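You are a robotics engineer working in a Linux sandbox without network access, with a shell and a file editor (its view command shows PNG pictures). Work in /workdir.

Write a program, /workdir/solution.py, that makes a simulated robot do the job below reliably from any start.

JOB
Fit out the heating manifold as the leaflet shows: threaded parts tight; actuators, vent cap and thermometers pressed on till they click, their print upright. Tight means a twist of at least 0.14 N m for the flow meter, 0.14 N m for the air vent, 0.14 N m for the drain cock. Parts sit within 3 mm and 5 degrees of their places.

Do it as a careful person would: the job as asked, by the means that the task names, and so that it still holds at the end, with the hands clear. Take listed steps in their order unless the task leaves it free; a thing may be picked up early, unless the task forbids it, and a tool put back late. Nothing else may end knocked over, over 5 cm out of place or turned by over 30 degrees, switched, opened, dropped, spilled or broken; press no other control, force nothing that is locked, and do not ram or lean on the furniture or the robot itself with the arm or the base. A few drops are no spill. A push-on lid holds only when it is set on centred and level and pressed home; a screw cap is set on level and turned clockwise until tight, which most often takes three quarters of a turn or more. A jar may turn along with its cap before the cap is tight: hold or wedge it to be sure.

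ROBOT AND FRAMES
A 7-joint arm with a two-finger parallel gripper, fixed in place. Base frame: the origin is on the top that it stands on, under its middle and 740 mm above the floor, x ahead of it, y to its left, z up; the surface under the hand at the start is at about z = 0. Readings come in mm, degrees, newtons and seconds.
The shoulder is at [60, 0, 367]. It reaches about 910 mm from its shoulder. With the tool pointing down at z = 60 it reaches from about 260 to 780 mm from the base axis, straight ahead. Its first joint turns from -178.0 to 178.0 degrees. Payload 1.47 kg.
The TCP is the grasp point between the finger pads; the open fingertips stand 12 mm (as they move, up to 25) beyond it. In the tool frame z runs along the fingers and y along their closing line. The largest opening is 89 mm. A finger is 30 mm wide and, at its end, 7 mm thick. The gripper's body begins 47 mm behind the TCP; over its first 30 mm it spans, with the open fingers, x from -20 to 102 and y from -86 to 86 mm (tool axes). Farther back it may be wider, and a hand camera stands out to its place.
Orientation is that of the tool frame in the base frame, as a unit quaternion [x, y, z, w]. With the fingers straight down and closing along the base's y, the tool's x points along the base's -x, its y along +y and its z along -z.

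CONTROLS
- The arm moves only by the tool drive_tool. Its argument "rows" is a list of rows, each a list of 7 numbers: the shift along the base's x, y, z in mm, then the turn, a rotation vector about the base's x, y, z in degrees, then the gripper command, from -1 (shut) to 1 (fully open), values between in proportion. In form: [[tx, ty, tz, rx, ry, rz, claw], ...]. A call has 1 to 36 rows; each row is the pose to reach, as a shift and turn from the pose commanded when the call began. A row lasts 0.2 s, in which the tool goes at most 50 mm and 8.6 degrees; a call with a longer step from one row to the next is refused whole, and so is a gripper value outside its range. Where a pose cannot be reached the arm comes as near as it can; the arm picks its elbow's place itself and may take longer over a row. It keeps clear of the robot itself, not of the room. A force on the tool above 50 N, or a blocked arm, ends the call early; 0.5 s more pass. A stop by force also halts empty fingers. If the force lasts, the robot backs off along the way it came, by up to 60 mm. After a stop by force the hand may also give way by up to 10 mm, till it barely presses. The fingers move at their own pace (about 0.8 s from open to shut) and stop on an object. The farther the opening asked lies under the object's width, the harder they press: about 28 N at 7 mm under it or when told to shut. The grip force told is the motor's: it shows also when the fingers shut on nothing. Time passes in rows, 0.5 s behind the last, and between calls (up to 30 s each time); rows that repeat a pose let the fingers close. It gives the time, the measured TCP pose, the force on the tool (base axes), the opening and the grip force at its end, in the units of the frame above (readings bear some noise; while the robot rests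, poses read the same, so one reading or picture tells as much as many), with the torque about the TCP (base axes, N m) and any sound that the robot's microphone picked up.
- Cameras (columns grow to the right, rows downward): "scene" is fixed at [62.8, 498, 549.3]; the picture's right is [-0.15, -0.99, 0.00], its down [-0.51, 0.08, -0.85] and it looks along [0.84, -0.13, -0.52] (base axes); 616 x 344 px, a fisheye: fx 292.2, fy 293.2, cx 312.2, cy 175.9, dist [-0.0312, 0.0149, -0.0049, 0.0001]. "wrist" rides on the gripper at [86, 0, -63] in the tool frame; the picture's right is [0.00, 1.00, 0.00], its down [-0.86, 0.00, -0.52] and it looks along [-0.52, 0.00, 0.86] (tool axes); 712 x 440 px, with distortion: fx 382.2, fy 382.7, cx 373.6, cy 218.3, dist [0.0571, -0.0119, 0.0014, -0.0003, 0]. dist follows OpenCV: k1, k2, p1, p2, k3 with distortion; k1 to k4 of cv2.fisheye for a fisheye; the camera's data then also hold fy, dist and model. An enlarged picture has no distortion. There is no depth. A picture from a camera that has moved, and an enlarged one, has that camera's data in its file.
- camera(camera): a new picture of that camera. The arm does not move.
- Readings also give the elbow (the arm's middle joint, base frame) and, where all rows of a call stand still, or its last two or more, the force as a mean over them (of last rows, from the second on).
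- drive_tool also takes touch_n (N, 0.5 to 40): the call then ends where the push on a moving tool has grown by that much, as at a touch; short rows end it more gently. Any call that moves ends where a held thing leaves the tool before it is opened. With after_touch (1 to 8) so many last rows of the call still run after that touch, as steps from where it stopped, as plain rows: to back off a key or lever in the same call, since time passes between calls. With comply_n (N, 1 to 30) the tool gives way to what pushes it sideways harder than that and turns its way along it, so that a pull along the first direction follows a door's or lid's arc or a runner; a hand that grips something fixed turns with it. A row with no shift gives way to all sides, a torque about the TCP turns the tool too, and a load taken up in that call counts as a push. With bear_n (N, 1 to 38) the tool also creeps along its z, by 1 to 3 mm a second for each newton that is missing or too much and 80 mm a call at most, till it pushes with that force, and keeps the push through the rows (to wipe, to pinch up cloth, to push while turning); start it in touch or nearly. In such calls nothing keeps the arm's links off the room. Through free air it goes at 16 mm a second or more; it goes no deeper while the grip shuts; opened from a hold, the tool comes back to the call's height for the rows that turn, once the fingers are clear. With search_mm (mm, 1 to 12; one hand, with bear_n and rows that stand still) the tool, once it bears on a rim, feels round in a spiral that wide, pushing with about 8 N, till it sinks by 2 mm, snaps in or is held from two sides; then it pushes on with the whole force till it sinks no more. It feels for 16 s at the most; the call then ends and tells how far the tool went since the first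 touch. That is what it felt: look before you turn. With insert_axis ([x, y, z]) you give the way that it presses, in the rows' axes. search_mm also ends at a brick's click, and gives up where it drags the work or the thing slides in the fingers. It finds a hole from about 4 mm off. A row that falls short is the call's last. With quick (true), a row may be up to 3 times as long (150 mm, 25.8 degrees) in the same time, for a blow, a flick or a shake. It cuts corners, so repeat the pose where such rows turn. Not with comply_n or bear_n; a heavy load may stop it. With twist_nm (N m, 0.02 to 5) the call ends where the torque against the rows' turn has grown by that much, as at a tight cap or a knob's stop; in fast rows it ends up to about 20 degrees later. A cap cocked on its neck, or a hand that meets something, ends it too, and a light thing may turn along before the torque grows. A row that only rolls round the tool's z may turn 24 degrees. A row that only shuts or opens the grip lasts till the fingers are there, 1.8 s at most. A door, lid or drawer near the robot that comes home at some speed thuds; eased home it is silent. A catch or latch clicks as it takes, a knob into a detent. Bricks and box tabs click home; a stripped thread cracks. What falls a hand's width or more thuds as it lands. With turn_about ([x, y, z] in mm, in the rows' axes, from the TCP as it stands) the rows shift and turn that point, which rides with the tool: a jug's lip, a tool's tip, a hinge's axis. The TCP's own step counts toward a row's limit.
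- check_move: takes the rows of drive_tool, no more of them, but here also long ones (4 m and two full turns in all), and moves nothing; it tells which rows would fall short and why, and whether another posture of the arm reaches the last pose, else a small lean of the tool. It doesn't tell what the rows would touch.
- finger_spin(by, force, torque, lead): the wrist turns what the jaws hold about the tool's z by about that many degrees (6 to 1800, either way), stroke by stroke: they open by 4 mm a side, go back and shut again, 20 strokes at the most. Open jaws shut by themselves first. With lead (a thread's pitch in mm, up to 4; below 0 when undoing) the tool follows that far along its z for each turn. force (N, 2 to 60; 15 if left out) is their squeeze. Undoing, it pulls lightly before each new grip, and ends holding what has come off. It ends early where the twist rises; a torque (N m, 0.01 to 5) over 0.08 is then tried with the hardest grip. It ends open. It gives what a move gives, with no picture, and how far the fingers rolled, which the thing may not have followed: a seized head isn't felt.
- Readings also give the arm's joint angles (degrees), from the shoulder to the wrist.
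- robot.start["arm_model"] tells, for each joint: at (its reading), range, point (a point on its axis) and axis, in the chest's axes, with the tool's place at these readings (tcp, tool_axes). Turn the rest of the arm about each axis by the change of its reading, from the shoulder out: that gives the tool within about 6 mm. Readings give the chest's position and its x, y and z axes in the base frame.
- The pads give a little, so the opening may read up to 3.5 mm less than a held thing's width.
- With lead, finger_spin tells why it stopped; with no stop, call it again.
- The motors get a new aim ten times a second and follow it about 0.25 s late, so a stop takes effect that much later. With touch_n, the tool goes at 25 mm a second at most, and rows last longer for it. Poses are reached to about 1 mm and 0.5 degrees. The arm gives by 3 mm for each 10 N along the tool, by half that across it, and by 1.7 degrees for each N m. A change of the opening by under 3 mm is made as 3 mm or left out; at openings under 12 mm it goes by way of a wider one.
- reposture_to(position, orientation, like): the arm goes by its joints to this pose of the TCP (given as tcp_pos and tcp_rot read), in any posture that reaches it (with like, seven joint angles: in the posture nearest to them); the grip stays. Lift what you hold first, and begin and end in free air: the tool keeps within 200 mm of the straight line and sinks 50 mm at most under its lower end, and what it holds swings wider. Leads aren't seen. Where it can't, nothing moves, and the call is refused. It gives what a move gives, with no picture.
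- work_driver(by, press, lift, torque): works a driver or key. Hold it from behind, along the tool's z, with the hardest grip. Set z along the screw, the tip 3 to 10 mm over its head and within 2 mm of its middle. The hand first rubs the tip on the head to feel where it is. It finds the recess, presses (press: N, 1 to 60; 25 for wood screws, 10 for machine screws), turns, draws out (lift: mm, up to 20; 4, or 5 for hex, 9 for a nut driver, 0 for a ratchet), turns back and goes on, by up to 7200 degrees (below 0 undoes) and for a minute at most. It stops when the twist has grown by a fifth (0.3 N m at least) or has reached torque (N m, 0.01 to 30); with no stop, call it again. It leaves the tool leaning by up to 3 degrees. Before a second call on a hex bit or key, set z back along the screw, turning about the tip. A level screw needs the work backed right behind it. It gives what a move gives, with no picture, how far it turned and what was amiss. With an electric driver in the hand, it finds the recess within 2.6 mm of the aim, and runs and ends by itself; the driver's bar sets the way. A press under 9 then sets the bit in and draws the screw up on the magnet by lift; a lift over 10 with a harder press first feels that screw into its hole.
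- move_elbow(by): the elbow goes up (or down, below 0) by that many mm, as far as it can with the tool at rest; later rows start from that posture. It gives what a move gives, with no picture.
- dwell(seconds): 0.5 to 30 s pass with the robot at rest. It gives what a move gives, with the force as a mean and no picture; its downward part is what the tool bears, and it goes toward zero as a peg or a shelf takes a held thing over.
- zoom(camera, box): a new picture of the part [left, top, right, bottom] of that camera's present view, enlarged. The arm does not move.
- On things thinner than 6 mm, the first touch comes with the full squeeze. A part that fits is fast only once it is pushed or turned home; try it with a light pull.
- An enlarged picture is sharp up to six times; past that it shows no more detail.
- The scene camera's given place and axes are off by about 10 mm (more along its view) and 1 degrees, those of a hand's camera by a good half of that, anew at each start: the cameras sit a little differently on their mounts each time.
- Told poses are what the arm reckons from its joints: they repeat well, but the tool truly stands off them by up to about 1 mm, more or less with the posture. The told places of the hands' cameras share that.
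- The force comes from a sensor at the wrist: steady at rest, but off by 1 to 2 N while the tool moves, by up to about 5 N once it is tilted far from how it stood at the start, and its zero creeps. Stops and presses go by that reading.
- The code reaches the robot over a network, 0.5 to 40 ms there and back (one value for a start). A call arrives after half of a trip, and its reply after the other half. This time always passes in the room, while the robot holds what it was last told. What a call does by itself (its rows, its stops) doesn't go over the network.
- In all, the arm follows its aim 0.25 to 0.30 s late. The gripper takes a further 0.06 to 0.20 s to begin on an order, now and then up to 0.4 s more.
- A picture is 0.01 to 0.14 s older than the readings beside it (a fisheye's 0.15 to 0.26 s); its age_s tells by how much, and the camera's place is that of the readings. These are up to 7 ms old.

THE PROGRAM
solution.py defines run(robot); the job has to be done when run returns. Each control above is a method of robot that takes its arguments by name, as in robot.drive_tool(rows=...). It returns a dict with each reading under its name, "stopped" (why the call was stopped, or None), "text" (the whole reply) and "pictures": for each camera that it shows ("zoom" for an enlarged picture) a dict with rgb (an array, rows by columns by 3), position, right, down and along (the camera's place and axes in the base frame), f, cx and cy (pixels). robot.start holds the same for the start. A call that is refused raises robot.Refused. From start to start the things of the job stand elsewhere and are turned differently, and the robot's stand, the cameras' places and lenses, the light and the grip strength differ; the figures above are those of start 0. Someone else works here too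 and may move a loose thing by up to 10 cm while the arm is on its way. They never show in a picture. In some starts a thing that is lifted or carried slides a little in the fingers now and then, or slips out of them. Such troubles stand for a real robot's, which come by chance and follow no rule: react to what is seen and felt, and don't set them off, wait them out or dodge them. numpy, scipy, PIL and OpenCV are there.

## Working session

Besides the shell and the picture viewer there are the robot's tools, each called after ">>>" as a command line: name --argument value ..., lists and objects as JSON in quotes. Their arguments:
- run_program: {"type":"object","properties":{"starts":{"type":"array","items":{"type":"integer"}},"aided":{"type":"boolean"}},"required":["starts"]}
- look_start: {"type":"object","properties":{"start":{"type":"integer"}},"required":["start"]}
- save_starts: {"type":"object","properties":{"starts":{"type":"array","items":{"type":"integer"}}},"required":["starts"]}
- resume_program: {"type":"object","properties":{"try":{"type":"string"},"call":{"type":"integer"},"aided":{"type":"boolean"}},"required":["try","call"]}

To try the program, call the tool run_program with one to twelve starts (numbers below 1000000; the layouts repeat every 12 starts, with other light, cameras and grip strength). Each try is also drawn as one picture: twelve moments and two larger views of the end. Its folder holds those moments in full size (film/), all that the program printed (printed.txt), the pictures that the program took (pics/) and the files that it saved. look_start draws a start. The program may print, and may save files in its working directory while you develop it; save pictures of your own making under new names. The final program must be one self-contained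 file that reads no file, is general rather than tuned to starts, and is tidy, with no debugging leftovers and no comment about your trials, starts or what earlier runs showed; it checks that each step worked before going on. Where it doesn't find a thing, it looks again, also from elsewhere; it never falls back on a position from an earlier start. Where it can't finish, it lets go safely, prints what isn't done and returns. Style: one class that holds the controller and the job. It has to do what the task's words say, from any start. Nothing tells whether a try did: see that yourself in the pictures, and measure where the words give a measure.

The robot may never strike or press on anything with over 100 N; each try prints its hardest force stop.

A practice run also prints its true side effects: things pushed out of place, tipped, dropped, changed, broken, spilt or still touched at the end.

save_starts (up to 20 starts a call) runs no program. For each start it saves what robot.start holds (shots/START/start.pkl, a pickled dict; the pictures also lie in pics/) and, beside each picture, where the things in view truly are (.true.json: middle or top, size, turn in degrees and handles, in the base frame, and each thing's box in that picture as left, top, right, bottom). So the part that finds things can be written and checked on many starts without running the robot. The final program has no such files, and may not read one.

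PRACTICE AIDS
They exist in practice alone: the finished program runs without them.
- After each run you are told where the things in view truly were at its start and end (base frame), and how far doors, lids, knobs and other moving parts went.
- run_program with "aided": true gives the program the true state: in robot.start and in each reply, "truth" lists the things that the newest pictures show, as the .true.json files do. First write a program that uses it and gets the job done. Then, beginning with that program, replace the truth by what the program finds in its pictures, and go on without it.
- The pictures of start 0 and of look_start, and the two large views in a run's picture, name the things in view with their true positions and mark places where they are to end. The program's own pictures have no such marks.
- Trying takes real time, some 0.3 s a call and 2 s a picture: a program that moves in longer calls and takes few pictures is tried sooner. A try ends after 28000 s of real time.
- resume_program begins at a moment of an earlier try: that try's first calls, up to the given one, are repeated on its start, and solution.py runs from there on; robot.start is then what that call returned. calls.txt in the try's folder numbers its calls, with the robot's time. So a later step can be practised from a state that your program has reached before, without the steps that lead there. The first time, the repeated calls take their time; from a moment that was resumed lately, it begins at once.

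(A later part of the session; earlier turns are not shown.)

```bash
cd /workdir; cat dev/c_job.py
```

```text
# ---------------------------------------------------------------- the job

# The leaflet's order: each part with its port.
STEPS = ([('flow meter', port) for port in (1, 2, 3)] + [('lock ring', port) for port in (1, 2, 3)]
         + [('drain cock', 5), ('air vent', 0), ('vent cap', 0)]
         + [('valve insert', port) for port in (6, 7, 8)] + [('actuator', port) for port in (6, 7, 8)]
         + [('blue thermometer', 9), ('red thermometer', 4)])

# Heights of the part's foot above its port: where it is clear of what stands there, where it begins to go in
# (under a light push it sinks at least that far below this rim) and where it is home.  The fingertips, opened
# by straddle, press on the part at the height top.
FITS = {
    'flow meter': Record(clear=0, rim=0, sinks=0, home=-9, top=61, straddle=0, finish='screw'),
    'drain cock': Record(clear=0, rim=0, sinks=0, home=-9, top=55, straddle=0, finish='screw'),
    'air vent': Record(clear=0, rim=0, sinks=0, home=-9, top=63, straddle=0, finish='screw'),
    'lock ring': Record(clear=52, rim=20, sinks=-8, home=8, top=14, straddle=19, finish='press'),
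    'valve insert': Record(clear=0, rim=0, sinks=0, home=-15, top=25, straddle=8, finish='press'),
    'vent cap': Record(clear=54, rim=54, sinks=3, home=46, top=14, straddle=0, finish='click'),
    'actuator': Record(clear=14, rim=0, sinks=4, home=-10, top=53, straddle=0, finish='click'),
    'blue thermometer': Record(clear=0, rim=0, sinks=4, home=-16, top=29, straddle=0, finish='dial'),
    'red thermometer': Record(clear=0, rim=0, sinks=4, home=-16, top=29, straddle=0, finish='dial'),
}
THREAD_LEAD = 1.5
TIGHT = 0.14


class Trouble(Exception):
    """A step did not work out."""


class Hopeless(Trouble):
    """Trying a step again would not help."""


class ManifoldFitter:
    """The arm's controller and the job."""

    def __init__(self, robot):
        self.robot = robot
        self.state = robot.start
        self.opening = FULL_OPENING
        self.held = None
        self.random = np.random.default_rng(0)
        self.room = ROBOT_STAND
        self.keep_out = [box([0, 0, 140], [2000, 2000, 150])]
        self.holders, self.loose, self.fitted = [], [], []
        self.misses, self.blanks, self.barred = [], [], []
        self.steps = [Record(kind=kind, port=port, part=None, sure=False, problem='not begun') for kind, port in STEPS]
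        self.clicks, self.lost = 0, dict.fromkeys(KINDS, 0)
        self.manifold = self.table_colour = None
        picture = self.lens = robot.start['pictures']['wrist']
        self.camera_rot = self.rot.T @ camera_axes(picture)
        self.mount = np.r_[(picture['position'] - self.pos) @ self.rot, turn_between(np.eye(3), self.camera_rot), 0]

    # ------------------------------------------------------------ readings

    def call(self, control, **arguments):
        reply = getattr(self.robot, control)(**arguments)
        if 'tcp_pos' in reply:
            self.state = reply
        self.clicks += any(word in str(reply.get('heard')) for word in ('snap', 'click'))
        return reply

    @property
    def pos(self):
        return np.array(self.state['tcp_pos'], float)

    @property
    def rot(self):
        return Rotation.from_quat(self.state['tcp_rot']).as_matrix()

    @property
    def joints(self):
        return np.array(self.state['joint angles'], float)

    @property
    def force(self):
        return np.array(self.state['wrist_force'], float)

    @property
    def claw(self):
        return float(np.clip(2 * self.opening / FULL_OPENING - 1, -1, 1))

    # ------------------------------------------------------------ moving

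    def obstacles(self, but=None):
        parts = [part for part in self.loose + self.fitted if part is not but]
        return np.array(self.room + self.keep_out + [solid for part in parts for solid in part_solids(part)])

    def surroundings(self, but=None):
        return np.vstack([self.obstacles(but), TABLE_TOP])

    def hand(self):
        spheres = hand_spheres(round(self.state['opening']))
        return spheres if self.held is None else np.vstack([spheres, held_spheres(self.held)])

    def set_fingers(self, opening):
        self.opening = opening
        return self.nudge()

    def nudge(self, shift=0 * Z, swing=0 * Z, step=40, arc=8, settle=0, **options):
        """Shifts and turns the tool evenly, then stands still for settle rows."""
        count = int(np.clip(np.ceil(max(np.linalg.norm(shift) / step, np.linalg.norm(swing) / arc)), 1, 36 - settle))
        rows = [[*(np.r_[shift, swing] * min(k / count, 1)).tolist(), self.claw] for k in range(1, count + settle + 1)]
        return self.call('drive_tool', rows=rows, **options)

    def drive(self, pos, rot=None, pivot=None, **options):
        """Moves the tool so that it, or a pivot that rides with it, goes in a straight line."""
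        rot = self.rot if rot is None else rot
        if pivot is not None:
            options['turn_about'] = (pivot - self.pos).tolist()
            pos = pos + (rot @ self.rot.T - np.eye(3)) @ (pivot - self.pos)
        return self.nudge(pos - self.pos, turn_between(self.rot, rot), **options)

    def orbit(self, pivot, degrees, sink=0, **options):
        """Turns the tool anticlockwise about an upright axis."""
        return self.nudge(-Z * sink, Z * degrees, turn_about=(pivot - self.pos).tolist(), **options)

    def push(self, force, floor):
        """Presses down in small steps, yielding sideways, up to a force, a height or a click; gives the height."""
        rest, given, clicks = self.force, np.zeros(3), self.clicks
        for _ in range(60):
            load = self.force - rest
            if load[2] > force - 1.5 or self.pos[2] < floor or self.clicks > clicks:
                break
            shift = np.r_[0.1 * load[:2], -np.clip(0.3 * (min(force, 24) - load[2]), 0.7, 2)]
            given += shift
            if self.nudge(shift)['stopped']:
                return self.pos[2]
        height = self.pos[2]
        self.nudge(-given * [1, 1, 0] + 0.36 * Z * (self.force - rest)[2])
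        return height

    def can_drive(self, poses):
        """Whether the arm would follow tool poses from where it stands; if not, its posture is avoided from now on."""
        rows = [[*(pos - self.pos).tolist(), *turn_between(self.rot, rot).tolist(), self.claw] for pos, rot in poses]
        short = 'would fall short' in self.call('check_move', rows=rows)
        self.barred += [self.joints] * short
        return not short

    def arm_gaps(self, q, solids, hand):
        """How much room the arm has in each posture; next to one that has failed, it has none."""
        return np.min([arm_clearance(solids, q, hand)] + [3 * np.abs(q - barred).max(1) - 20
                                                          for barred in self.barred], 0)

    def leg_test(self, goal, margin):
        """A test for straight joint moves on the way to goal; the margin shrinks next to an end with less room."""
        start, solids, hand = self.joints, self.surroundings(), self.hand()

        def gaps(q):
            tool = carry_spheres(hand, *link_frames(q)[3])
            return np.c_[clearance(solids, tool, hand[:, 3]), self.arm_gaps(q, solids, hand)]

        ends = np.maximum(gaps(np.array([start, goal])) - 2, [[4, -np.inf], [4, 4]])

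        def free_at(q):
            eased = [gap + 0.6 * np.abs(q - end).max(1, keepdims=True) for gap, end in zip(ends, (start, goal))]
            return (gaps(q) > np.minimum(margin, np.minimum(*eased))).all()

        return lambda a, b: all(free_at(np.linspace(a, b, 2 + int(np.abs(b - a).max() / step))) for step in (7, 1))

    def safest_track(self, start, end, depth):
        """Points of a way across the bench that keeps off its edges and off all that a falling part could get into.

        It stays within depth behind the manifold's middle, if it can.
        """
        grid = np.mgrid[-375:401:25, -600:601:25, 0:1].reshape(3, -1).T
        cells = np.vstack([start, end, carried(self.manifold, grid)[0]]) * [1, 1, 0]
        x, y, _ = np.vstack([np.zeros((2, 3)), grid]).T
        room = clearance(self.obstacles(), cells[:, None] + 70 * Z, np.zeros(1), 150)
        room = np.min([room, x + 340, 570 - np.abs(y)], 0)
        beyond_reach = np.maximum(0, np.abs(np.linalg.norm(cells - SHOULDER * [1, 1, 0], axis=1) - 490) - 220)
        hazard = 1 + 12 * np.exp(-(room.clip(0) / 45) ** 2) + 0.1 * beyond_reach + 30 * (x > depth) * (np.abs(y) < 260)
        apart = cdist(cells, cells) + 0.01
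        links = np.where(apart < 57, apart * (hazard + hazard[:, None]), 0)
        before = dijkstra(links, indices=1, return_predecessors=True)[1]
        track = [0]
        while before[track[-1]] >= 0:
            track.append(before[track[-1]])
        return cells[track + [1]]

    def low_route(self, goal, margin, depth):
        """Postures that carry the held part to goal close above open table, where a slip does least harm, or None.

        It takes the safest track within depth or, with no depth, the straight one.
        """
        start, hand, free = self.joints, self.hand(), self.leg_test(goal, margin)
        load = held_spheres(self.held)[:, :3].mean(0)
        track = np.array([pos + rot @ load for rot, pos in zip(*link_frames(np.array([start, goal]))[3])])
        track = self.safest_track(*track, depth) if depth else track
        gone = np.r_[0, np.linalg.norm(np.diff(track, axis=0), axis=1).cumsum()]
        stations = []
        for share in np.linspace(0, 1, 2 + int(max(gone[-1] / 75, np.abs(goal - start).max() / 35)))[1:-1]:
            q = start + (goal - start) * share
            rot = link_frames(q)[3][0]
            pos = [np.interp(share * gone[-1], gone, values) for values in track.T] - rot @ load
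            choices = [follow(q, pos + Z * (height - lowest(hand, rot, pos)), rot)
                       for height in (22, 36, 54, 80, 115, 155)]
            stations.append([q for q in choices if q is not None and min(abs(q[1]), abs(q[5])) > 4 and free(q, q)])
        stations.append([goal])

        def onward(q, ahead):
            for skipped, choices in enumerate(ahead[:3]):
                for k, choice in enumerate(choices):
                    if choice is not None and np.abs(choice - q).max() < 75 and free(q, choice):
                        rest = onward(choice, ahead[skipped + 1:])
                        if rest or choice is goal:
                            return [choice] + (rest or [])
                        choices[k] = None
            return None

        return onward(start, stations)

    def route(self, goal, margin):
        """Postures to pass on the way to goal, with straight joint moves between them, or None."""
        start, free = self.joints, self.leg_test(goal, margin)

        def lifted(q, by, back=0):
            rot, pos = link_frames(q)[3]
            higher = follow(q, pos + Z * by - rot[:, 2] * back, rot)
            return q if higher is None else higher

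        ways = [[]]
        for by in (60, 130, 220):
            a, b = lifted(start, by), lifted(goal, by)
            ways += [[lifted((start + goal) / 2, by)], [a], [b], [a, b]]
        for way in ways:
            if all(free(a, b) for a, b in zip([start] + way, way + [goal])):
                return way + [goal]
        trees = [[[end]] + [[end, q] for q in (lifted(end, 60), lifted(end, 0, 50), lifted(end, 40, 90))
                            if free(end, q)]
                 for end in (start, goal)]
        for attempt in range(500):
            near, far = trees[attempt % 2], trees[1 - attempt % 2]
            aim = start + (goal - start) * self.random.random() + self.random.normal(0, 12 + attempt / 12, 7)
            branch = min(near, key=lambda way: np.linalg.norm(way[-1] - aim))
            aim = np.clip(aim, JOINT_LOW, JOINT_HIGH)
            aim = branch[-1] + (aim - branch[-1]) * min(1, 45 / np.abs(aim - branch[-1]).max())
            if not free(branch[-1], aim):
                continue
            near.append(branch + [aim])
            other = min(far, key=lambda way: np.linalg.norm(way[-1] - aim))
            if free(aim, other[-1]):
                way = near[-1] + other[::-1]
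                way = way[::-1] if attempt % 2 else way
                short, at = [], 0
                while at < len(way) - 1:
                    at = next(k for k in range(len(way) - 1, at, -1) if k == at + 1 or free(way[at], way[k]))
                    short.append(way[at])
                return short
        return None

    def swing_to(self, goal, halvings=5):
        """Moves by the joints in legs so short that the arm takes the straight way; tells whether it got there."""
        start = self.joints
        path = link_frames(np.linspace(start, goal, 9))[3][1]
        if (np.linalg.norm(path - np.linspace(path[0], path[-1], 9), axis=1).max() < 90
                and path[:, 2].min() > path[[0, -1], 2].min() - 25):
            rot, pos = link_frames(goal)[3]
            try:
                reply = self.call('reposture_to', position=pos.tolist(), like=goal.tolist(),
                                  orientation=Rotation.from_matrix(rot).as_quat().tolist())
                if reply['stopped']:
                    raise Trouble('a move was stopped: ' + reply['stopped'])
                self.expect_hold()
                return True
            except self.robot.Refused:
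                if np.abs(goal - start).max() < 15 or not halvings:
                    self.barred.append(goal)
                    return False
        return bool(halvings) and self.swing_to((start + goal) / 2, halvings - 1) and self.swing_to(goal, halvings - 1)

    def stand_clear(self, opening=None):
        """Backs off gently if the hand has too little room for a swift move, or for going to another opening."""
        solids, hand, pos, rot = self.surroundings(), self.hand(), self.pos, self.rot
        widths = [] if opening is None else np.linspace(self.state['opening'], opening, 4)
        wanted = np.vstack([hand] + [hand_spheres(round(width)) for width in widths])

        def merit(way):
            return (sweep_gap(solids, wanted, rot, pos + way, 0 * Z) - 0.02 * np.linalg.norm(way)
                    + 4 * sweep_gap(solids, hand, rot, pos + 0.15 * way, 0.85 * way, 6))

        if sweep_gap(solids, wanted, rot, pos, 0 * Z) < 7:
            asides = [0 * Z] + [20 * heading(way) for way in range(0, 360, 45)]
            ways = [Z * up - rot[:, 2] * back + aside for up, back in product((0, 25, 55), repeat=2)
                    for aside in asides]
            self.nudge(max(ways, key=merit), step=5, touch_n=8)

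    def ready_fingers(self, opening):
        self.stand_clear(opening)
        self.set_fingers(opening)

    def travel(self, goal):
        """Goes to a posture without touching anything; tells whether it got there."""
        planners = [(self.low_route, margin, depth) for depth in (400, 110, None) for margin in (15, 11) if self.held]
        planners += [(self.route, margin) for margin in (22, 18, 14, 9, 9, 9)]
        for _ in range(3):
            self.stand_clear()
            way = next(filter(None, (planner(goal, *terms) for planner, *terms in planners)), None)
            if way is None:
                break
            if all(self.swing_to(q) for q in way):
                return True
        self.barred.append(goal)
        return False

    def best_postures(self, pos, rot, solids, hand, margin=10, loaded_at=None):
        """Clear postures for a tool pose with their costs, the handiest first; a load should not have far to go."""
        q = postures(pos, rot)
        if not len(q):
            return []
        cost = awkwardness(q) + np.abs(0.12 * (q - self.joints) if loaded_at is None else 0.3 * (q - loaded_at)).sum(1)
        order = np.argsort(cost)[:60:2]
        gap = self.arm_gaps(q[order], solids, hand)
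        cost = cost[order] + 1.5 * np.maximum(0, 30 - gap)
        return [(cost[k], q[order[k]]) for k in np.argsort(cost) if gap[k] > margin]

    def reach(self, pos, rot, ways, solids, hand, loaded_at):
        """Cost and postures for a tool pose and its shifts by each of ways, or None."""
        solids = np.vstack([solids, TABLE_TOP])
        ranked = self.best_postures(pos, rot, solids, hand, 6, loaded_at)
        for cost, q in ranked[:3] + ranked[3::4]:
            others = [follow(q, pos + way, rot) for way in ways]
            if all(other is not None for other in others):
                if self.arm_gaps(np.array([q] + others), solids, hand).min() > 6:
                    return cost, [q] + others
        return None

    # ------------------------------------------------------------ looking

    def snap(self, zoom_on=None, span=0):
        """A view from the wrist camera; with zoom_on, an enlarged one of span mm round that point."""
        if zoom_on is None:
            picture = self.call('camera', camera='wrist')['pictures']['wrist']
        else:
            plain = self.lens
            local = (zoom_on - self.pos - self.rot @ self.mount[:3]) @ self.rot @ turn(self.mount[3:6])
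            size = np.array(plain['rgb'].shape[1::-1])
            half = np.minimum(size / size[1] * max(plain['f'] * span / 2 / local[2], 38), size / 2 - 1)
            centre = np.clip(local[:2] / local[2] * plain['f'] + (plain['cx'], plain['cy']), half, size - half - 1)
            frame = np.r_[centre - half, centre + half].astype(int).tolist()
            picture = self.call('zoom', camera='wrist', box=frame)['pictures']['zoom']
        tool_rot = camera_axes(picture) @ self.camera_rot.T
        view = aim(make_view(picture, self.pos, tool_rot, self.state['opening']), self.mount)
        return view if self.table_colour is None else develop(view, self.table_colour, self.holders)

    def in_sight(self, target, eye):
        ray = target + unit(eye - target) * np.arange(24, np.linalg.norm(eye - target), 8)[:, None]
        return clearance(self.obstacles_fixed(), ray[None], np.array([7.0]))[0] > 0

    def look_at(self, target, distance, slants=(0, 18, 35), bearings=range(0, 360, 30)):
        """Takes the camera to where it sees a point, from that far and that much off the vertical."""
        solids, hand = self.obstacles(), self.hand()
        sight = turn(self.mount[3:6]) @ unit([0, -0.12, 1])
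        upright = np.degrees(np.arctan2(-sight[0], sight[2]))
        options = []
        for rank, slant in enumerate(slants):
            for yaw in bearings:
                rot = tool_down(yaw, upright - slant)
                pos = target - rot @ (self.mount[:3] + sight * distance)
                if (self.in_sight(target, pos + rot @ self.mount[:3])
                        and sweep_gap(np.vstack([solids, TABLE_TOP]), hand, rot, pos, 0 * Z, 25) > 18):
                    options += [(cost + 25 * rank, q) for cost, q in self.best_postures(pos, rot, solids, hand, 15)[:1]]
        for _, q in sorted(options, key=lambda option: option[0])[:4]:
            if self.travel(q):
                return self.snap()
        return None

    def open_ground(self, view, level=0):
        """Mask of the pixels in which a view shows the bench's top with nothing fixed above a level before it."""
        top = carried(self.manifold, np.array([[x, y, 0] for x in (-375, 410) for y in (-600, 600)]))[0]
        hulls = [hull for hull in map(corners, self.obstacles_fixed()) if hull[:, 2].max() > level]
        return view.clear & cover(view, [top]) & ~cover(view, hulls)

    def obstacles_fixed(self):
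        return self.room + [solid for part in self.fitted for solid in part_solids(part)]

    def note_parts(self, view):
        """Brings the list of loose parts up to date with a view; gives the mask of the ground that it shows."""
        ground = self.open_ground(view)
        fits = view.fits * ground
        for part in list(self.loose):
            now = sighting(view, fits, part.kind, part.foot, part.axis)
            if now.shown > 0.6 and now.match < -0.2:
                self.loose = [other for other in self.loose if other is not part]
        for part in find_parts(view, fits, [kind for kind in KINDS if self.to_fit(kind)]):
            part.trust = part.shown ** 2 * (part.outline + part.match) / np.linalg.norm(view.place - part.foot) ** 0.5
            same = [other for other in self.loose if overlap(part, other)]
            if all(part.trust > 0.8 * other.trust for other in same):
                self.loose = [other for other in self.loose if not overlap(part, other)] + [part]
        return ground

    def to_fit(self, kind):
        """How many parts of a kind are still to be fitted."""
        return sum(step[0] == kind for step in STEPS) - sum(part.kind == kind for part in self.fitted)

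    def misses_at(self, part):
        """How often a grasp has failed where a part seems to be."""
        return sum(kind == part.kind and np.linalg.norm(place - middle(part)) < 12 for kind, place in self.misses)

    def known(self, kind):
        return [part for part in self.loose if part.kind == kind and self.misses_at(part) < 3]

    def missing(self):
        return [kind for kind in KINDS if len(self.known(kind)) + self.lost[kind] < self.to_fit(kind)]

    def unexplained(self, view):
        """What a view shows on the table and on the low things on it, but for the loose parts that are known."""
        parts = [corners(solid) for part in self.loose for solid in part_solids(part)]
        brackets = cover(view, map(corners, bracket_solids(self.manifold))) & (view.fits[STEEL] > 0)
        return masked(view, self.open_ground(view, 17) & ~cover(view, parts) & ~brackets)

    def examine(self, kind, point):
        """Looks at a spot from three sides and notes the part there, however it lies; tells whether there is one."""
        views = [self.look_at(point, 190, (25, 15, 35, 5), side + np.array([0, 30, -30]))
                 or self.look_at(point, 290, (25, 40, 10, 55), side + np.array([0, 25, -25, 50, -50]))
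                 for side in (0, 120, 240)]
        views = [self.unexplained(view) for view in views if view is not None]
        part = find_stray(views, kind, point) if views else None
        if part is None or part.worth < 0.42:
            self.blanks.append(point)
            return False
        rest = min(KINDS[kind].rests, key=lambda tilt: abs(tilt - part.tilt))
        part.examined, part.trust = True, 1
        part.stray = abs(rest - part.tilt) > 6 or underside(kind, part.foot, part.axis) > 2.5
        if not part.stray:
            (part.foot,), (part.axis,) = resting(kind, rest, np.array([[*middle(part)[:2], bearing(part.axis)]]))
            part.tilt, part.trust = rest, 0.1
        self.loose.append(part)
        return True

    def look_for_strays(self, kind, views):
        """Examines the spots at which the views show something most like a missing part."""
        leads, tried = [], []
        for view in map(self.unexplained, views):
            for point in unproject(view, marks(view, view.fits, kind)[:6], 20):
                part = find_stray([view], kind, point)
                before = sum(np.linalg.norm(point - blank) < 15 for blank in self.blanks)
                leads += [(part.worth - before, point)] * int(part.worth > 0.2 and before < 2)
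        for _, point in sorted(leads, key=lambda lead: -lead[0]):
            if kind in self.missing() and len(tried) < 5 and all(np.linalg.norm(point - other) > 30 for other in tried):
                tried.append(point)
                self.examine(kind, point)

    def search(self, kinds, near=None, views=()):
        """Looks over the bench, then again from closer and other sides, until no part of these kinds is missing."""
        def lacking():
            return [kind for kind in self.missing() if kind in kinds]

        def left_out_by(view):
            shown = cv2.erode(self.note_parts(view).astype(np.float32), np.ones((5, 5)))
            shown[:25] = shown[-25:] = shown[:, :25] = shown[:, -25:] = 0
            return unseen[(sample(shown, project(view, unseen)[None])[0] < 0.5)
                          | (np.linalg.norm(unseen - view.place, axis=1) > 1.4 * distance)] if len(unseen) else unseen

        cells = carried(self.manifold, np.mgrid[-350:390:20, -580:581:20, 12:13].reshape(3, -1).T)[0]
        cells = cells[clearance(self.room, cells[:, None], np.array([6.0])) > 0]
        centre = self.manifold * [1, 1, 0] if near is None else near
        for distance, slants in ((440, (0, 18, 35, -18)), (300, (22, -15, 40, 0))):
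            unseen, views = cells, list(views)
            for view in views:
                unseen = left_out_by(view)
            for _ in range(16):
                if not lacking() or len(unseen) < 3:
                    break
                crowd = np.exp(-(np.linalg.norm(unseen[:, None] - unseen, axis=2) / (0.3 * distance)) ** 2).sum(1)
                target = unseen[(crowd * np.exp(-np.linalg.norm(unseen - centre, axis=1) / 250)).argmax()]
                view = self.look_at(target, distance, slants)
                unseen = unseen[np.linalg.norm(unseen - target, axis=1) > 50]
                if view is not None:
                    unseen = left_out_by(view)
                    views.append(view)
            if lacking():
                views += filter(None, [self.look_at(place, 250, (0, 10)) for place in self.hiding_places()])
            for kind in lacking():
                self.look_for_strays(kind, views)
            views = ()
        for kind in lacking():
            self.lost[kind] = self.to_fit(kind) - len(self.known(kind))

    def hiding_places(self):
        """The holders, and the two halves of the channel between the bars."""
        channel = carried(self.manifold, np.array([[0, 85, 15], [0, -85, 15]]))[0]
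        return [holder[:3] for holder in self.holders] + list(channel)

    def survey(self):
        """Finds the manifold, calibrates the camera on its ports, and finds what else is on the bench."""
        self.drive(self.pos * [1, 1, 0] + Z * 400)
        views, place = [], None
        for radius, pitch in ((370, 28), (430, 10)):
            for direction in (45, 15, -15, -45, -75, 75, -110, -140):
                if place is not None:
                    break
                pos = SHOULDER * [1, 1, 0] + heading(direction) * radius + Z * 400
                ranked = self.best_postures(pos, tool_down(direction - 90, pitch), self.obstacles(), self.hand())
                if any(self.travel(q) for _, q in ranked[:3]):
                    views.append(self.snap())
                    self.table_colour = np.median(np.vstack([brownish(view.rgb) for view in views]), 0)
                    place = find_manifold(develop(views[-1], self.table_colour))
        if place is None:
            raise Trouble('the manifold was not found')
        self.room = self.room + bench_solids(place)
        centre = place * [1, 1, 0] + Z * 70
        for side in (90, -90, 0, 180):
            views.append(self.look_at(centre, 400, (25, 15, 35), place[2] + side + np.array([0, 25, -25])))
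        views = [view for view in views if view is not None]
        self.table_colour = np.median(np.vstack([brownish(view.rgb) for view in views]), 0)
        views = [develop(view, self.table_colour) for view in views]
        self.mount, self.manifold, _ = calibrate(views, self.mount, place)
        leaflet = find_leaflet(views, self.manifold)
        if leaflet is None:
            raise Trouble('the leaflet was not found')
        self.room = ROBOT_STAND + bench_solids(self.manifold) + manifold_solids(self.manifold) + leaflet_solids(leaflet)
        self.keep_out = [box([0, 0, 30], [2000, 2000, 35])]
        for side in range(0, 360, 60):
            bearings = place[2] + side + np.array([0, 20, -20])
            views.append(self.look_at(self.port(2 if side % 120 else 1), 220, (24, 12), bearings))
        views = [view for view in views if view is not None]
        self.mount, self.manifold, agreeing = calibrate(views, self.mount, self.manifold)
        if agreeing < 20:
            raise Trouble('the camera could not be calibrated on the manifold')
        self.room = ROBOT_STAND + bench_solids(self.manifold) + manifold_solids(self.manifold) + leaflet_solids(leaflet)
        bare = [masked(view, self.open_ground(view)) for view in views]
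        self.holders = [holder_solid(holder, self.manifold) for holder in find_holders(bare, self.manifold)]
        self.room += self.holders
        self.search(KINDS, views=views)
        self.keep_out = []

    def port(self, number):
        return carried(self.manifold, PORTS[number][0][None])[0, 0]
```

```bash
cd /workdir; sed -n 1,330p dev/d_job.py
```

```text
    def locate(self, part, view):
        """The present sighting of a loose part in a close view, or None."""
        if part.stray:
            now = sighting(view, view.fits * self.open_ground(view, 17), part.kind, part.foot, part.axis)
            if now.shown < 0.4 or now.match > -0.2:
                return part
        self.forget(part)
        fits = view.fits * self.note_parts(view)
        again = settle(view, fits, part.kind, part.tilt, np.r_[middle(part)[:2], bearing(part.axis)], 3)
        again.trust, again.examined = part.trust, part.examined
        rivals = [other for other in self.loose if overlap(other, again)]
        if (again.outline + 0.25 * np.clip(again.match, 0, 0.6) > 0.42
                and all(other.outline < again.outline - 0.08 for other in rivals)):
            self.loose = [other for other in self.loose if not overlap(other, again)] + [again]
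        return next((other for other in self.loose if other.kind == part.kind and overlap(other, part)), None)

    def forget(self, part):
        self.loose = [other for other in self.loose if other is not part]
        self.fitted = [other for other in self.fitted if other is not part]

    # ------------------------------------------------------------ planning

    def pick_options(self, part, candidates):
        """The grasps with room for the hand on its way in and for the part on its way out, the best first.

        As a last resort a pinched part may snag on its way out and swivel free between the fingers.
        """
        solids, options = self.obstacles(but=part), []
        for grasp in candidates:
            width = grasp.hold.width
            gaps = {extra: sweep_gap(solids, hand_spheres(width + extra), grasp.rot, grasp.pos, grasp.back)
                    for extra in (12, 6)}
            extra = 12 if gaps[12] > 3 else 6
            if gaps[extra] < 0.8:
                continue
            closed, ways_out = hand_spheres(width), []
            loaded = np.vstack([closed, held_spheres(grasp.hold)])
            for aside in [0 * Z] + [heading(way) * far for far in (8, 16) for way in range(0, 360, 45)]:
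                start = grasp.pos + aside + 2 * Z
                gap, up = max(((sweep_gap(solids, loaded, grasp.rot, start, way, 6), way)
                               for way in (Z * HOVER, grasp.back)),
                              key=lambda item: item[0])
                if gap > (2 if aside.any() else -1.5 * part.stray):
                    ways_out = [(0, gap, aside, up)]
                    break
                if grasp.hold.lean is None and sweep_gap(solids, closed, grasp.rot, start, up) > 1:
                    ways_out.append((100, gap, aside, up))
            if ways_out:
                grasp.snag, gap, aside, up = max(ways_out, key=lambda way_out: way_out[1])
                up = up * next((share for share in (0.35, 0.6) if not grasp.snag and not part.stray
                                and sweep_gap(solids, loaded, grasp.rot,
                                              grasp.pos + aside + share * up, 0 * Z, 20) > 16), 1)
                grasp.opening, grasp.out, grasp.ways = width + extra, [aside + 2 * Z, up], [grasp.back, aside + up]
                grasp.cost += 5 * max(0, 8 - gaps[12]) + 3 * (6 - gap) + np.linalg.norm(aside) + grasp.snag
                options.append(grasp)
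        return sorted(options, key=lambda grasp: grasp.cost)

    def place_options(self, hold, target, but):
        """Ways to bring a held part down to one of a target's poses and let go of it, the best first.

        A plan for a part that is not yet in the hand keeps a little more room.
        """
        solids, closed, options = self.obstacles(but), hand_spheres(hold.width), []
        for frame, foot in target.poses:
            rot = frame @ hold.rot
            drop = max(0, 1 - lowest(closed, rot, foot + frame @ hold.pos))
            pos = foot + frame @ hold.pos + Z * drop
            if rot[2, 2] < -0.1 and drop < (12 if hold.lean is None else 0.5) and off_table(hold.width + 10, rot, pos):
                ways, others = [Z * target.rise, -rot[:, 2] * 50], beside(solids, foot)
                for opening in (hold.width + 10, hold.width + 6):
                    gap = min(sweep_gap(others, closed, rot, pos, ways[0]),
                              sweep_gap(others, hand_spheres(opening), rot, pos, ways[1]))
                    if gap > 4 or gap < -0.5:
                        break
                if gap > (1.5 if but is None else 2.3):
                    cost = 5 * (hold.width + 10 - opening + max(0, 10 - gap) + drop)
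                    options.append(Record(frame=frame, foot=foot, rot=rot, pos=pos, ways=ways, opening=opening,
                                          cost=cost))
        return sorted(options, key=lambda option: option.cost)

    def best_reachable(self, options, opening, but=None, most=10, loaded_at=None):
        """The option that is cheapest with the arm's posture counted in, or None."""
        solids, hand, found = self.obstacles(but), hand_spheres(opening), []
        for option in options:
            reached = len(found) < most and self.reach(option.pos, option.rot, option.ways, solids, hand, loaded_at)
            if reached:
                option.total, option.postures = option.cost + reached[0], reached[1]
                found.append(option)
        return min(found, key=lambda option: option.total, default=None)

    def plan_place(self, hold, target, loaded_at, but=None):
        return self.best_reachable(self.place_options(hold, target, but), hold.width + 10, but, 24, loaded_at)

    def plan_pick(self, part, options, target=None):
        """The best of a part's grasps, or None; with a target, the best one that also lets it be put there."""
        families, plans = {}, []
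        for grasp in options:
            key = id(grasp) if grasp.hold.lean is None else (grasp.hold.lean, grasp.hold.flip)
            families.setdefault(key, []).append(grasp)
        for key, alike in families.items():
            grasp = self.best_reachable(alike, alike[0].opening, part)
            if grasp is None:
                continue
            place = self.plan_place(grasp.hold, target, grasp.postures[2], part) if target else Record(total=0)
            if place:
                grasp.total += place.total + 60 * self.misses_at(part)
                plans.append(grasp)
                if key == (0, 0) and grasp.cost < 15:
                    break
        return min(plans, key=lambda grasp: grasp.total, default=None)

    def port_target(self, step):
        fit = FITS[step.kind]
        foot = self.port(step.port) + Z * fit.home
        return Record(poses=[(frame, foot) for frame, _ in part_frames(Z)], rise=fit.clear + 14 - fit.home)

    def table_targets(self, kind, near, but=None, tilts=None):
        """Ways to rest a part on free spots of the table from which it is easy to take, the most useful first."""
        cells = carried(self.manifold, np.mgrid[-280:300:30, -500:501:30, 25:26].reshape(3, -1).T)[0]
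        room = clearance(self.obstacles(but), cells[:, None], np.zeros(1), 130)
        reach = np.linalg.norm((cells - SHOULDER)[:, :2], axis=1)
        cost = 0.15 * np.linalg.norm(cells - near, axis=1) + 0.5 * np.abs(reach - 450) - 2 * room
        spots = []
        for cell in cells[np.argsort(cost)][room[np.argsort(cost)] > 50]:
            if len(spots) < 3 and all(np.linalg.norm(cell - spot) > 100 for spot in spots):
                spots.append(cell)
        for tilt in tilts or (KINDS[kind].rests[:1] if FITS[kind].finish == 'screw' else (0, 90)):
            for spot in spots:
                ways = bearing(SHOULDER - spot) + np.array([0, 40, -40, 80, -80] if tilt else [0])
                rests = zip(*resting(kind, tilt, np.array([[*spot[:2], way] for way in ways])))
                poses = [(frame, foot) for foot, axis in rests for frame, _ in part_frames(axis)]
                yield Record(poses=poses, rise=45, tilt=tilt)

    # ------------------------------------------------------------ taking and placing

    def holding(self):
        return self.held is not None and abs(self.state['opening'] - self.held.width) < min(4, 0.6 * self.held.width)

    def within_drive(self, grasp, part):
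        """Whether the arm can drive into a grasp and out of it from its present posture."""
        poses = [(grasp.pos + shift, grasp.rot) for shift in (0.8 * grasp.back, 0 * Z, grasp.ways[1])]
        way = [self.joints]
        for pose in poses:
            way.append(follow(way[-1], *pose))
            if way[-1] is None:
                return False
        gaps = arm_clearance(self.surroundings(part), np.array(way[1:]), hand_spheres(grasp.opening))
        return gaps.min() > 3 and self.can_drive(poses)

    def find_again(self, part, view):
        seen = self.locate(part, view)
        if seen is None:
            self.misses.append((part.kind, middle(part)))
            raise Trouble(f'the {part.kind} is not where it was')
        return seen

    def approach(self, part, plan):
        """Takes the hand to just before a grasp and gives the part's last sighting.

        A glancing view only tells whether the part is still there; its place then comes from a view from above.
        """
        self.ready_fingers(plan.opening)
        eye = plan.pos + plan.back + plan.rot @ self.mount[:3]
        hidden, glancing = not self.in_sight(middle(part), eye), angle(eye - middle(part), Z) > 50
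        above = self.look_at(middle(part), 190, (0, 12, 25)) if hidden or glancing else None
        part = self.find_again(part, above) if above else part
        if not self.travel(plan.postures[1]):
            raise Trouble(f'there is no free way to the {part.kind}')
        seen = part if above and hidden else self.find_again(part, self.snap())
        if above and np.linalg.norm(middle(seen) - middle(part)) < 10:
            seen.foot, seen.axis, seen.tilt = part.foot, part.axis, part.tilt
        return seen

    def take(self, part, plan):
        """Picks up a loose part."""
        seen = self.approach(part, plan)
        self.misses.append((part.kind, middle(part)))
        seen.examined = False
        if plan.hold.lean is None:
            candidates = pinches(seen, self.obstacles(but=seen), plan.setting)
        else:
            candidates = (grasp for grasp in grasps(seen, [plan.hold.lean]) if grasp.hold.flip == plan.hold.flip)
        options = self.pick_options(seen, (grasp for grasp in candidates if np.linalg.norm(grasp.pos - plan.pos) < 18
                                           and np.linalg.norm(turn_between(grasp.rot, plan.rot)) < 25))
        options.sort(key=lambda grasp: grasp.cost + np.linalg.norm(turn_between(grasp.rot, plan.rot)))
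        grasp = next((grasp for grasp in options if self.within_drive(grasp, seen)), None)
        if grasp is None:
            raise Trouble(f'the {part.kind} needs another grasp')
        self.opening = grasp.opening
        self.drive(grasp.pos + 0.8 * grasp.back, grasp.rot)
        self.drive(grasp.pos, grasp.rot, step=5, touch_n=5)
        short = (self.pos - grasp.pos) @ grasp.rot * [1, 0, 1]
        if np.linalg.norm(short) < 4:
            self.set_fingers(0)
            self.held = grasp.hold
            self.held.pos, self.held.tilt = self.held.pos + self.held.rot @ short, seen.tilt
            if plan.hold.lean is None and self.state['opening'] > 2:
                self.held.width = round(self.state['opening'])
        if not self.holding():
            self.let_go(grasp.opening, grasp.back)
            raise Trouble(f'the fingers did not get round the {part.kind}')
        self.misses.pop()
        self.forget(seen)
        for leg in grasp.out:
            if self.nudge(leg, step=15, **({'touch_n': 18} if grasp.hold.lean is None else {}))['stopped']:
                self.let_go(grasp.opening, grasp.back)
                raise Trouble(f'the {part.kind} is caught on something')
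        self.expect_hold()

    def expect_hold(self):
        if self.held is not None and not self.holding():
            raise Trouble(f'the {self.held.kind} slipped out of the fingers')

    def let_go(self, opening, way):
        self.held = None
        self.set_fingers(opening)
        self.nudge(way, step=15)

    def bring_over(self, target):
        """Carries the held part to above a target; gives the way of placing it, or None."""
        for _ in range(5):
            place = self.plan_place(self.held, target, self.joints)
            if place is None:
                break
            poses = [(place.pos + shift, place.rot) for shift in (-4 * Z, place.ways[1])]
            if self.travel(place.postures[1]) and self.can_drive(poses):
                self.drive(place.pos + place.ways[0], place.rot)
                return place
        return None

    def put_down(self, targets):
        """Sets the held part down on the table: at one of the targets, or else tilted as it was found."""
        for target in chain(targets, self.table_targets(self.held.kind, self.pos * [1, 1, 0], tilts=[self.held.tilt])):
            place = self.bring_over(target)
            if place is not None:
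                self.drive(place.pos - 6 * Z, place.rot, step=3, touch_n=2.5)
                self.loose.append(loose_part(self.held.kind, place.foot, place.frame[:, 2], target.tilt))
                return self.let_go(place.opening, place.ways[1])
        raise Trouble(f'there is no room to put the {self.held.kind} down')

    def move_aside(self, part):
        """Moves a loose part to where it is easier to take; tells whether there was a way."""
        for tilts in (None, [part.tilt]):
            candidates = pinches(part, self.obstacles(but=part)) if tilts else grasps(part, ALL_LEANS)
            options = self.pick_options(part, candidates)
            for target in self.table_targets(part.kind, part.foot, part, tilts) if options else ():
                plan = self.plan_pick(part, options, target)
                if plan is not None:
                    self.take(part, plan)
                    self.put_down([] if tilts else [target, *self.table_targets(part.kind, part.foot)])
                    return True
        return False

    def drag(self, part):
        """Draws a part that cannot be gripped into the open with the fingertips; tells whether there was a way."""
        part = self.locate(part, self.look_at(middle(part), 190, (0, 12, 25)) or self.snap())
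        if part is None:
            return True
        solids, hand, points, options = self.obstacles(but=part), hand_spheres(0), surface(part), []
        ways = [heading(way) * far for far in (16, 32, 60, 90) for way in self.manifold[2] + np.arange(0, 360, 30)]
        dots = np.c_[points, np.zeros(len(points))][::9]
        ways = [(way, clearance(solids, (middle(part) * [1, 1, 0] + way + 38 * Z)[None, None], np.zeros(1), 45)[0])
                for way in ways if sweep_gap(solids, dots, np.eye(3), 0.1 * way + Z, 0.9 * way) > 0]
        for yaw in self.manifold[2] + np.arange(0, 360, 30):
            rot = tool_down(yaw)
            for shift in np.mgrid[-24:25:6, -12:13:3, 0:1].reshape(3, -1).T:
                under = points[(np.abs((points - middle(part)) @ rot - shift)[:, :2] < (13, 6)).all(1)]
                if len(under) < 20 or under[:, 2].max() < points[:, 2].max() - 8:
                    continue
                pos = (middle(part) + rot @ shift) * [1, 1, 0] + Z * (under[:, 2].max() + fingertip(0))
                gap = sweep_gap(solids, hand, rot, pos - 2 * Z, Z * HOVER, 4)
                for way, room in ways if gap > 1 else ():
                    cost = 0.05 * np.linalg.norm(way) + 0.3 * np.linalg.norm(shift) - room - 3 * gap
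                    cost += points[:, 2].max() - under[:, 2].max() + 3 * self.misses_at(part) * self.random.random()
                    options.append(Record(pos=pos, rot=rot, ways=[Z * HOVER, way], cost=4 * cost))
        options = [option for option in sorted(options, key=lambda option: option.cost)[:300]
                   if sweep_gap(solids, hand, option.rot, option.pos, option.ways[1]) > 1]
        plan = self.best_reachable(options[:60], 0, part)
        if plan is not None:
            self.ready_fingers(0)
            if not self.travel(plan.postures[1]):
                raise Trouble(f'there is no free way to the {part.kind}')
            self.drive(plan.pos + Z * 40, plan.rot)
            self.drive(plan.pos - Z * 10, plan.rot, step=3, touch_n=3)
            self.nudge(-1.2 * Z)
            self.nudge(plan.ways[1], step=2, touch_n=10)
            self.nudge(Z * HOVER, step=15, touch_n=15)
            self.forget(part)
            self.search([part.kind], middle(part) * [1, 1, 0])
        return plan is not None

    def check_doubtful(self, kind):
        """Examines the parts of a kind that may be propped up on something, or that the fingers have missed twice."""
        for part in self.known(kind):
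            touches = gap_to(self.obstacles(but=part), part) < 3
            if not part.examined and (touches or part.stray or self.misses_at(part) > 1):
                self.forget(part)
                if not self.examine(kind, part.foot + part.axis * KINDS[kind].mark[1]) and not part.stray:
                    part.examined = True
                    self.loose.append(part)

    def fetch(self, step):
        """Picks up a part for a step in a grasp that it can be fitted with."""
        for tries in range(6):
            self.check_doubtful(step.kind)
            if not self.known(step.kind):
                self.lost[step.kind] = 0
                self.search([step.kind], self.pos * [1, 1, 0])
                self.check_doubtful(step.kind)
            if not self.known(step.kind):
                self.misses = []
            if not self.known(step.kind):
                raise Hopeless(f'no {step.kind} was found')
            parts, target = self.known(step.kind), self.port_target(step)
            plans = [(part, self.plan_pick(part, self.pick_options(part, grasps(part, LEANS)), target))
                     for part in parts]
            plans = [(part, plan) for part, plan in plans if plan is not None]
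            if plans:
                return self.take(*min(plans, key=lambda item: item[1].total))
            near = [other for other in self.loose
                    if 0 < min(np.linalg.norm(other.foot - part.foot) for part in parts) < 110]
            moved = any(self.move_aside(part) for part in parts + near) or any(self.drag(part) for part in parts)
            if not moved and not self.barred:
                break
            if not moved or tries == 2:
                self.barred = []
        raise Hopeless(f'the hand cannot get at the {step.kind}')

    def ease(self, part):
        """The cost of the best grasp of a loose part."""
```

```bash
cd /workdir; sed -n 330,644p dev/d_job.py
```

```text
        """The cost of the best grasp of a loose part."""
        plan = self.plan_pick(part, self.pick_options(part, grasps(part, ALL_LEANS)))
        return np.inf if plan is None else plan.cost

    def boxed_in(self, part):
        """Whether the hand could hardly get at a loose part any more once those before it are fitted."""
        last = max((k for k, step in enumerate(self.steps) if step.kind == part.kind), default=0)
        if np.linalg.norm(part.foot[:2] - self.manifold[:2]) > 300:
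            return False
        now = self.ease(part)
        self.keep_out = [solid for step in self.steps[:last] for solid in part_solids(
            Record(kind=step.kind, foot=self.port(step.port) + Z * FITS[step.kind].home, axis=Z))]
        later = self.ease(part)
        self.keep_out = []
        return later >= max(45, now + 15)

    def make_room(self):
        """Moves aside the parts that the work would box in."""
        tried = []
        for _ in STEPS:
            part = next((part for part in self.loose if all(np.linalg.norm(part.foot - foot) > 10 for foot in tried)
                         and self.boxed_in(part)), None)
            if part is None:
                break
            if not self.move_aside(part) and not self.drag(part):
                tried.append(part.foot)

    # ------------------------------------------------------------ fitting

    def captive(self):
        """Whether the held part is stopped on both sides when it is moved along the fingers' closing line."""
        start, side, stops = self.pos, unit(self.rot[:, 1] * [1, 1, 0]), []
        for way in (side, -side):
            if self.drive(start + 4.5 * way, step=1, touch_n=4)['stopped']:
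                stops.append(self.pos)
        self.drive(np.mean(stops, 0) if len(stops) == 2 else start)
        return len(stops) == 2 and self.holding()

    def set_in(self, step):
        """Starts the held part in its port and lets go; as it may have slid, the port is felt for to either side."""
        fit = FITS[step.kind]
        place = self.bring_over(self.port_target(step))
        if place is None:
            raise Trouble(f'the {step.kind} cannot be fitted in this grasp')
        rim, across = place.pos[2] + fit.rim - fit.home, unit(np.cross(place.rot[:, 1], Z))
        offsets, depths, on_rim = [0, 2.5, -2.5, 5, -5, 7.5, -7.5], {}, []
        for offset in offsets:
            pos = place.pos + offset * across
            if offset or depths:
                self.drive(pos + place.ways[0], place.rot, step=3, touch_n=8)
            self.drive(pos - 6 * Z, place.rot, step=3, touch_n=3)
            if self.holding():
                self.push(7 if fit.finish == 'screw' else 14, rim - 6)
            depth, step.sure = rim - self.pos[2], self.holding() and self.captive()
            if not self.holding() or step.sure and (depth > fit.sinks or offset in depths):
                break
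            if self.drive(pos + place.ways[0], place.rot, step=3, touch_n=5)['stopped']:
                break
            if step.sure:
                depths[offset] = depth
            else:
                on_rim.append(depth)
            if offset == offsets[-1] and depths and (not on_rim or max(depths.values()) > np.median(on_rim) + 2):
                offsets.append(max(depths, key=depths.get))
        else:
            raise Trouble(f'the {step.kind} did not go in')
        if step.sure and step.kind == 'valve insert':
            depth = rim - self.push(25, rim - 9)
        depth = 3.5 if fit.finish == 'screw' else np.clip(depth, 0, fit.rim - fit.home)
        self.stands_in(step, self.port(step.port) + Z * (fit.rim - depth))
        self.let_go(place.opening, place.ways[1])

    def stands_in(self, step, foot):
        step.part = Record(kind=step.kind, foot=foot, axis=Z)
        self.fitted.append(step.part)

    def stances(self, foot, holds, opening, sweeps):
        """Poses of the hand at a fitted part, each with the clockwise turn that it has room for, the best first."""
        solids, hand = beside(self.obstacles(), foot), hand_spheres(opening)

        @lru_cache(maxsize=None)
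        def stop(rank, yaw):
            pos, rot = foot + turn(Z * yaw) @ holds[rank].pos, turn(Z * yaw) @ holds[rank].rot
            return pos, rot, sweep_gap(solids, hand, rot, pos, Z * 45)

        for rank, sweep in sorted(product(range(len(holds)), sweeps), key=lambda pair: pair[0] + 240 / (pair[1] or 1)):
            hold, found = holds[rank], []
            for yaw in range(0, 360, 15):
                stops = [stop(rank, (yaw - by) % 360) for by in range(0, sweep + 1, 15)]
                poses, gap = [(pos, rot) for pos, rot, _ in stops], min(gap for _, _, gap in stops)
                pos, rot = poses[0]
                for cost, q in self.best_postures(pos, rot, solids, hand)[:3] if gap > 2 else ():
                    way = [follow(q, *pose) if hold.lean else q + 15 * k * np.eye(7)[6] for k, pose in enumerate(poses)]
                    way.append(follow(q, pos + Z * 45, rot))
                    if (all(posture is not None for posture in way) and (hold.lean or not sweep or way[-2][6] < 145)
                            and self.arm_gaps(np.array(way), solids, hand).min() > 8):
                        found.append(Record(cost=cost + 5 * max(0, 10 - gap), above=way[-1], pos=pos, rot=rot,
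                                            sweep=sweep, poses=poses))
            yield from sorted(found, key=lambda stance: stance.cost)[:3]

    def stand_over(self, foot, holds, opening, sweeps=(0,), sink=0):
        """Takes the hand to above a fitted part and gives the stance that it can take there."""
        self.ready_fingers(opening)
        for stance in self.stances(foot, holds, opening, sweeps):
            if (self.arm_gaps(stance.above[None], self.obstacles(), self.hand())[0] > 0 and self.travel(stance.above)
                    and self.can_drive([(pos - Z * sink, rot) for pos, rot in stance.poses])):
                return stance
        raise Trouble('there is no room for the hand')

    def grip_fitted(self, step, pos, rot):
        """Closes the fingers from above round the part that stands in a port."""
        self.drive(pos, rot, step=5, touch_n=5)
        if abs(self.pos[2] - pos[2]) > 4:
            raise Trouble(f'the {step.kind} does not stand straight')
        self.set_fingers(0)
        if abs(self.state['opening'] - GRIPS[step.kind].width) > 4:
            raise Trouble(f'the fingers did not get round the {step.kind} in its port')

    def touch_top(self, step, leans=UPRIGHT_FIRST):
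        """Sets the fingertips on a fitted part; gives the height that the tool has when the part is home."""
        fit, foot = FITS[step.kind], step.part.foot
        sink = foot[2] - self.port(step.port)[2] - fit.home + 8
        touches = [touch_of(fit.top, fit.straddle, *lean) for lean in leans]
        stance = self.stand_over(foot, touches, fit.straddle, sink=sink)
        home = stance.pos[2] - foot[2] + self.port(step.port)[2] + fit.home
        self.drive(stance.pos * [1, 1, 0] + Z * (home - 6), stance.rot, step=4, touch_n=3)
        short = self.pos[2] - home
        if short < -4:
            self.forget(step.part)
            step.part = None
            raise Trouble(f'the {step.kind} is not in its port')
        foot[2] = self.port(step.port)[2] + fit.home + max(short, 0)
        if short > fit.rim - fit.home + 2:
            raise Trouble(f'the {step.kind} stands too high')
        return home

    def shortfall(self, step):
        """By how much a fitted part stands above its place, as the fingertips feel it."""
        short = -self.touch_top(step) + self.pos[2]
        self.nudge(Z * 40)
        return short

    def press_home(self, step):
        """Presses a part down with the fingertips until it clicks or, where it has no click, sits."""
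        finish = FITS[step.kind].finish
        home = self.touch_top(step, SLANTED_FIRST if finish == 'dial' else UPRIGHT_FIRST)
        short = self.push(15 if step.kind == 'lock ring' and self.pos[2] < home + 1.2 else 45, home - 4) - home
        seated = short < 1.5 and (self.clicks > step.clicks or finish == 'press')
        self.nudge(Z * 50)
        step.part.foot[2] = self.port(step.port)[2] + FITS[step.kind].home + max(short, 0)
        if not seated:
            raise Trouble(f'the {step.kind} did not go home')

    def twist_felt(self, pivot):
        """The twist that the part between the fingers bears when turned on gently, up to a little more than tight."""
        def twist():
            return self.state['torque'][2] + np.cross(self.pos - pivot, self.force)[2] / 1000

        rest = twist()
        self.set_fingers(0)
        for _ in range(14):
            self.orbit(pivot, -1)
            felt = twist() - rest
            if felt > 1.4 * TIGHT:
                break
        self.orbit(pivot, 0.5)
        return felt

    def stroke(self, foot, degrees, opening, sink=0, **options):
        """Grips a fitted part, turns it and lets go with no side load left; tells whether the turn was stopped."""
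        rest = self.force
        self.set_fingers(0)
        stopped = self.orbit(foot, degrees, sink, **options)['stopped']
        load = (self.force - rest) * [1, 1, 0]
        if np.linalg.norm(load) > 4:
            self.nudge(0.15 * load)
        self.set_fingers(opening)
        return stopped

    def screw_home(self, step):
        """Turns a threaded part until it is tight, and checks its twist and its height."""
        foot, home = step.part.foot, self.port(step.port)[2] + FITS[step.kind].home
        opening, tight = GRIPS[step.kind].width + 12, False
        stance = self.stand_over(foot, [hold_of(step.kind, *lean) for lean in UPRIGHT_FIRST], opening + 3, SWEEPS, 4)
        self.grip_fitted(step, stance.pos, stance.rot)
        for _ in range(1620 // stance.sweep):
            sink = min(THREAD_LEAD * stance.sweep / 360, foot[2] - home)
            stopped = self.stroke(foot, -stance.sweep, opening, sink, arc=4, twist_nm=1.2 * TIGHT)
            foot[2] -= sink
            stance.pos[2] -= sink
            self.drive(stance.pos, stance.rot, foot)
            if stopped:
                tight = self.twist_felt(foot) > 1.15 * TIGHT
                self.set_fingers(opening)
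                if tight:
                    break
                self.drive(stance.pos, stance.rot, foot)
        self.nudge(Z * 50, step=15)
        if not tight:
            raise Trouble(f'the {step.kind} is not tight')
        if self.shortfall(step) > 2:
            raise Trouble(f'the {step.kind} is jammed in its thread')

    def print_error(self, step):
        """By how much a fitted dial has to be turned anticlockwise for its print to stand upright."""
        centre = step.part.foot + Z * length(step.kind)
        for slant in (None, 45, 25, 55):
            if slant is None or self.look_at(centre, 160, (slant,)) is not None:
                up, clarity = read_dial(self.snap(centre, 55), centre)
                if clarity > 0.35:
                    return (self.manifold[2] - up + 180) % 360 - 180
        raise Trouble(f'the print of the {step.kind} cannot be read')

    def set_print(self, step):
        """Turns a fitted dial, stroke by stroke, until its print stands upright."""
        foot, opening = step.part.foot, GRIPS[step.kind].width + 10
        for _ in range(4):
            error = self.print_error(step)
            if abs(error) < 2:
                return
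            stance = self.stand_over(foot, [hold_of(step.kind, *lean) for lean in UPRIGHT_FIRST], opening,
                                     [by for by in SWEEPS if by < abs(error) + 30])
            strokes = int(np.ceil(abs(error) / stance.sweep))
            start = turn(-Z * max(error, 0) / strokes)
            pos, rot = foot + start @ (stance.pos - foot), start @ stance.rot
            for _ in range(strokes):
                self.drive(pos * [1, 1, 0] + Z * self.pos[2], rot, foot)
                self.grip_fitted(step, pos, rot)
                self.stroke(foot, error / strokes, opening)
            self.nudge(Z * 45, step=15)
        raise Trouble(f'the print of the {step.kind} does not stand upright')

    def fit(self, step):
        """Does what is left to do of a step."""
        if self.held is not None:
            raise Trouble(f'the hand is not rid of the {self.held.kind}')
        if step.part is None:
            self.fetch(step)
            step.clicks = self.clicks
            self.set_in(step)
        if not step.sure:
            self.shortfall(step)
        step.sure = False
        finish = FITS[step.kind].finish
        if finish == 'screw':
            return self.screw_home(step)
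        if finish == 'dial':
            self.set_print(step)
        self.press_home(step)
        if finish == 'dial':
            self.set_print(step)

    # ------------------------------------------------------------ the whole job

    def recover(self):
        """Gets the hand free and empty after something went wrong, and looks for what has gone astray."""
        self.call('dwell', seconds=1)
        near, self.barred = self.pos * [1, 1, 0], self.barred[-10:]
        if not self.holding():
            self.held = None
            if self.opening == 0 and self.state['opening'] > 4:
                self.set_fingers(self.state['opening'] + 10)
        if sweep_gap(self.surroundings(), self.hand(), self.rot, self.pos, 0 * Z, 20) < 15:
            self.nudge(45 * (Z if self.held else -self.rot[:, 2]), step=5, touch_n=20)
        if self.held is not None:
            self.put_down([] if self.held.lean is None else self.table_targets(self.held.kind, near))
        self.search(KINDS, near)

    def attempt(self, *actions):
        """Carries out actions until one of them fails; gives what went wrong, or None."""
        try:
            for action in actions:
                action()
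        except (Trouble, self.robot.Refused, ArithmeticError, LookupError, ValueError) as trouble:
            print('setback:', trouble)
            return trouble
        return None

    def persist(self, action, attempts):
        """Tries an action, recovering after each failure; gives what went wrong last, or None."""
        trouble = self.attempt(action)
        for _ in range(attempts - 1):
            if trouble is None or isinstance(trouble, Hopeless):
                break
            trouble = self.attempt(self.recover, action)
        if trouble is not None:
            self.attempt(self.recover)
        return trouble

    def withdraw(self):
        """Takes the empty hand up, clear of the work."""
        if self.held is not None:
            self.nudge(-Z * min(self.pos[2], 170), step=5, touch_n=3)
            self.let_go(self.state['opening'] + 12, -self.rot[:, 2] * 50)
        self.nudge(Z * 80, touch_n=10)

    def assemble(self):
        for k, step in enumerate(self.steps):
            if any(other.problem and other.port == step.port for other in self.steps[:k]):
                step.problem = 'the part under it is not fitted'
            elif step.problem:
                step.problem = self.persist(lambda: self.fit(step), 8)
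        self.attempt(self.withdraw)

    def report(self):
        for step in self.steps:
            if step.problem:
                print(f'not done: {step.kind} at port {step.port}: {step.problem}')
        print(f'{sum(not step.problem for step in self.steps)} of {len(self.steps)} parts fitted and checked')

    def work(self):
        if self.attempt(self.survey) is None:
            self.persist(self.make_room, 5)
            self.assemble()
        self.report()
```

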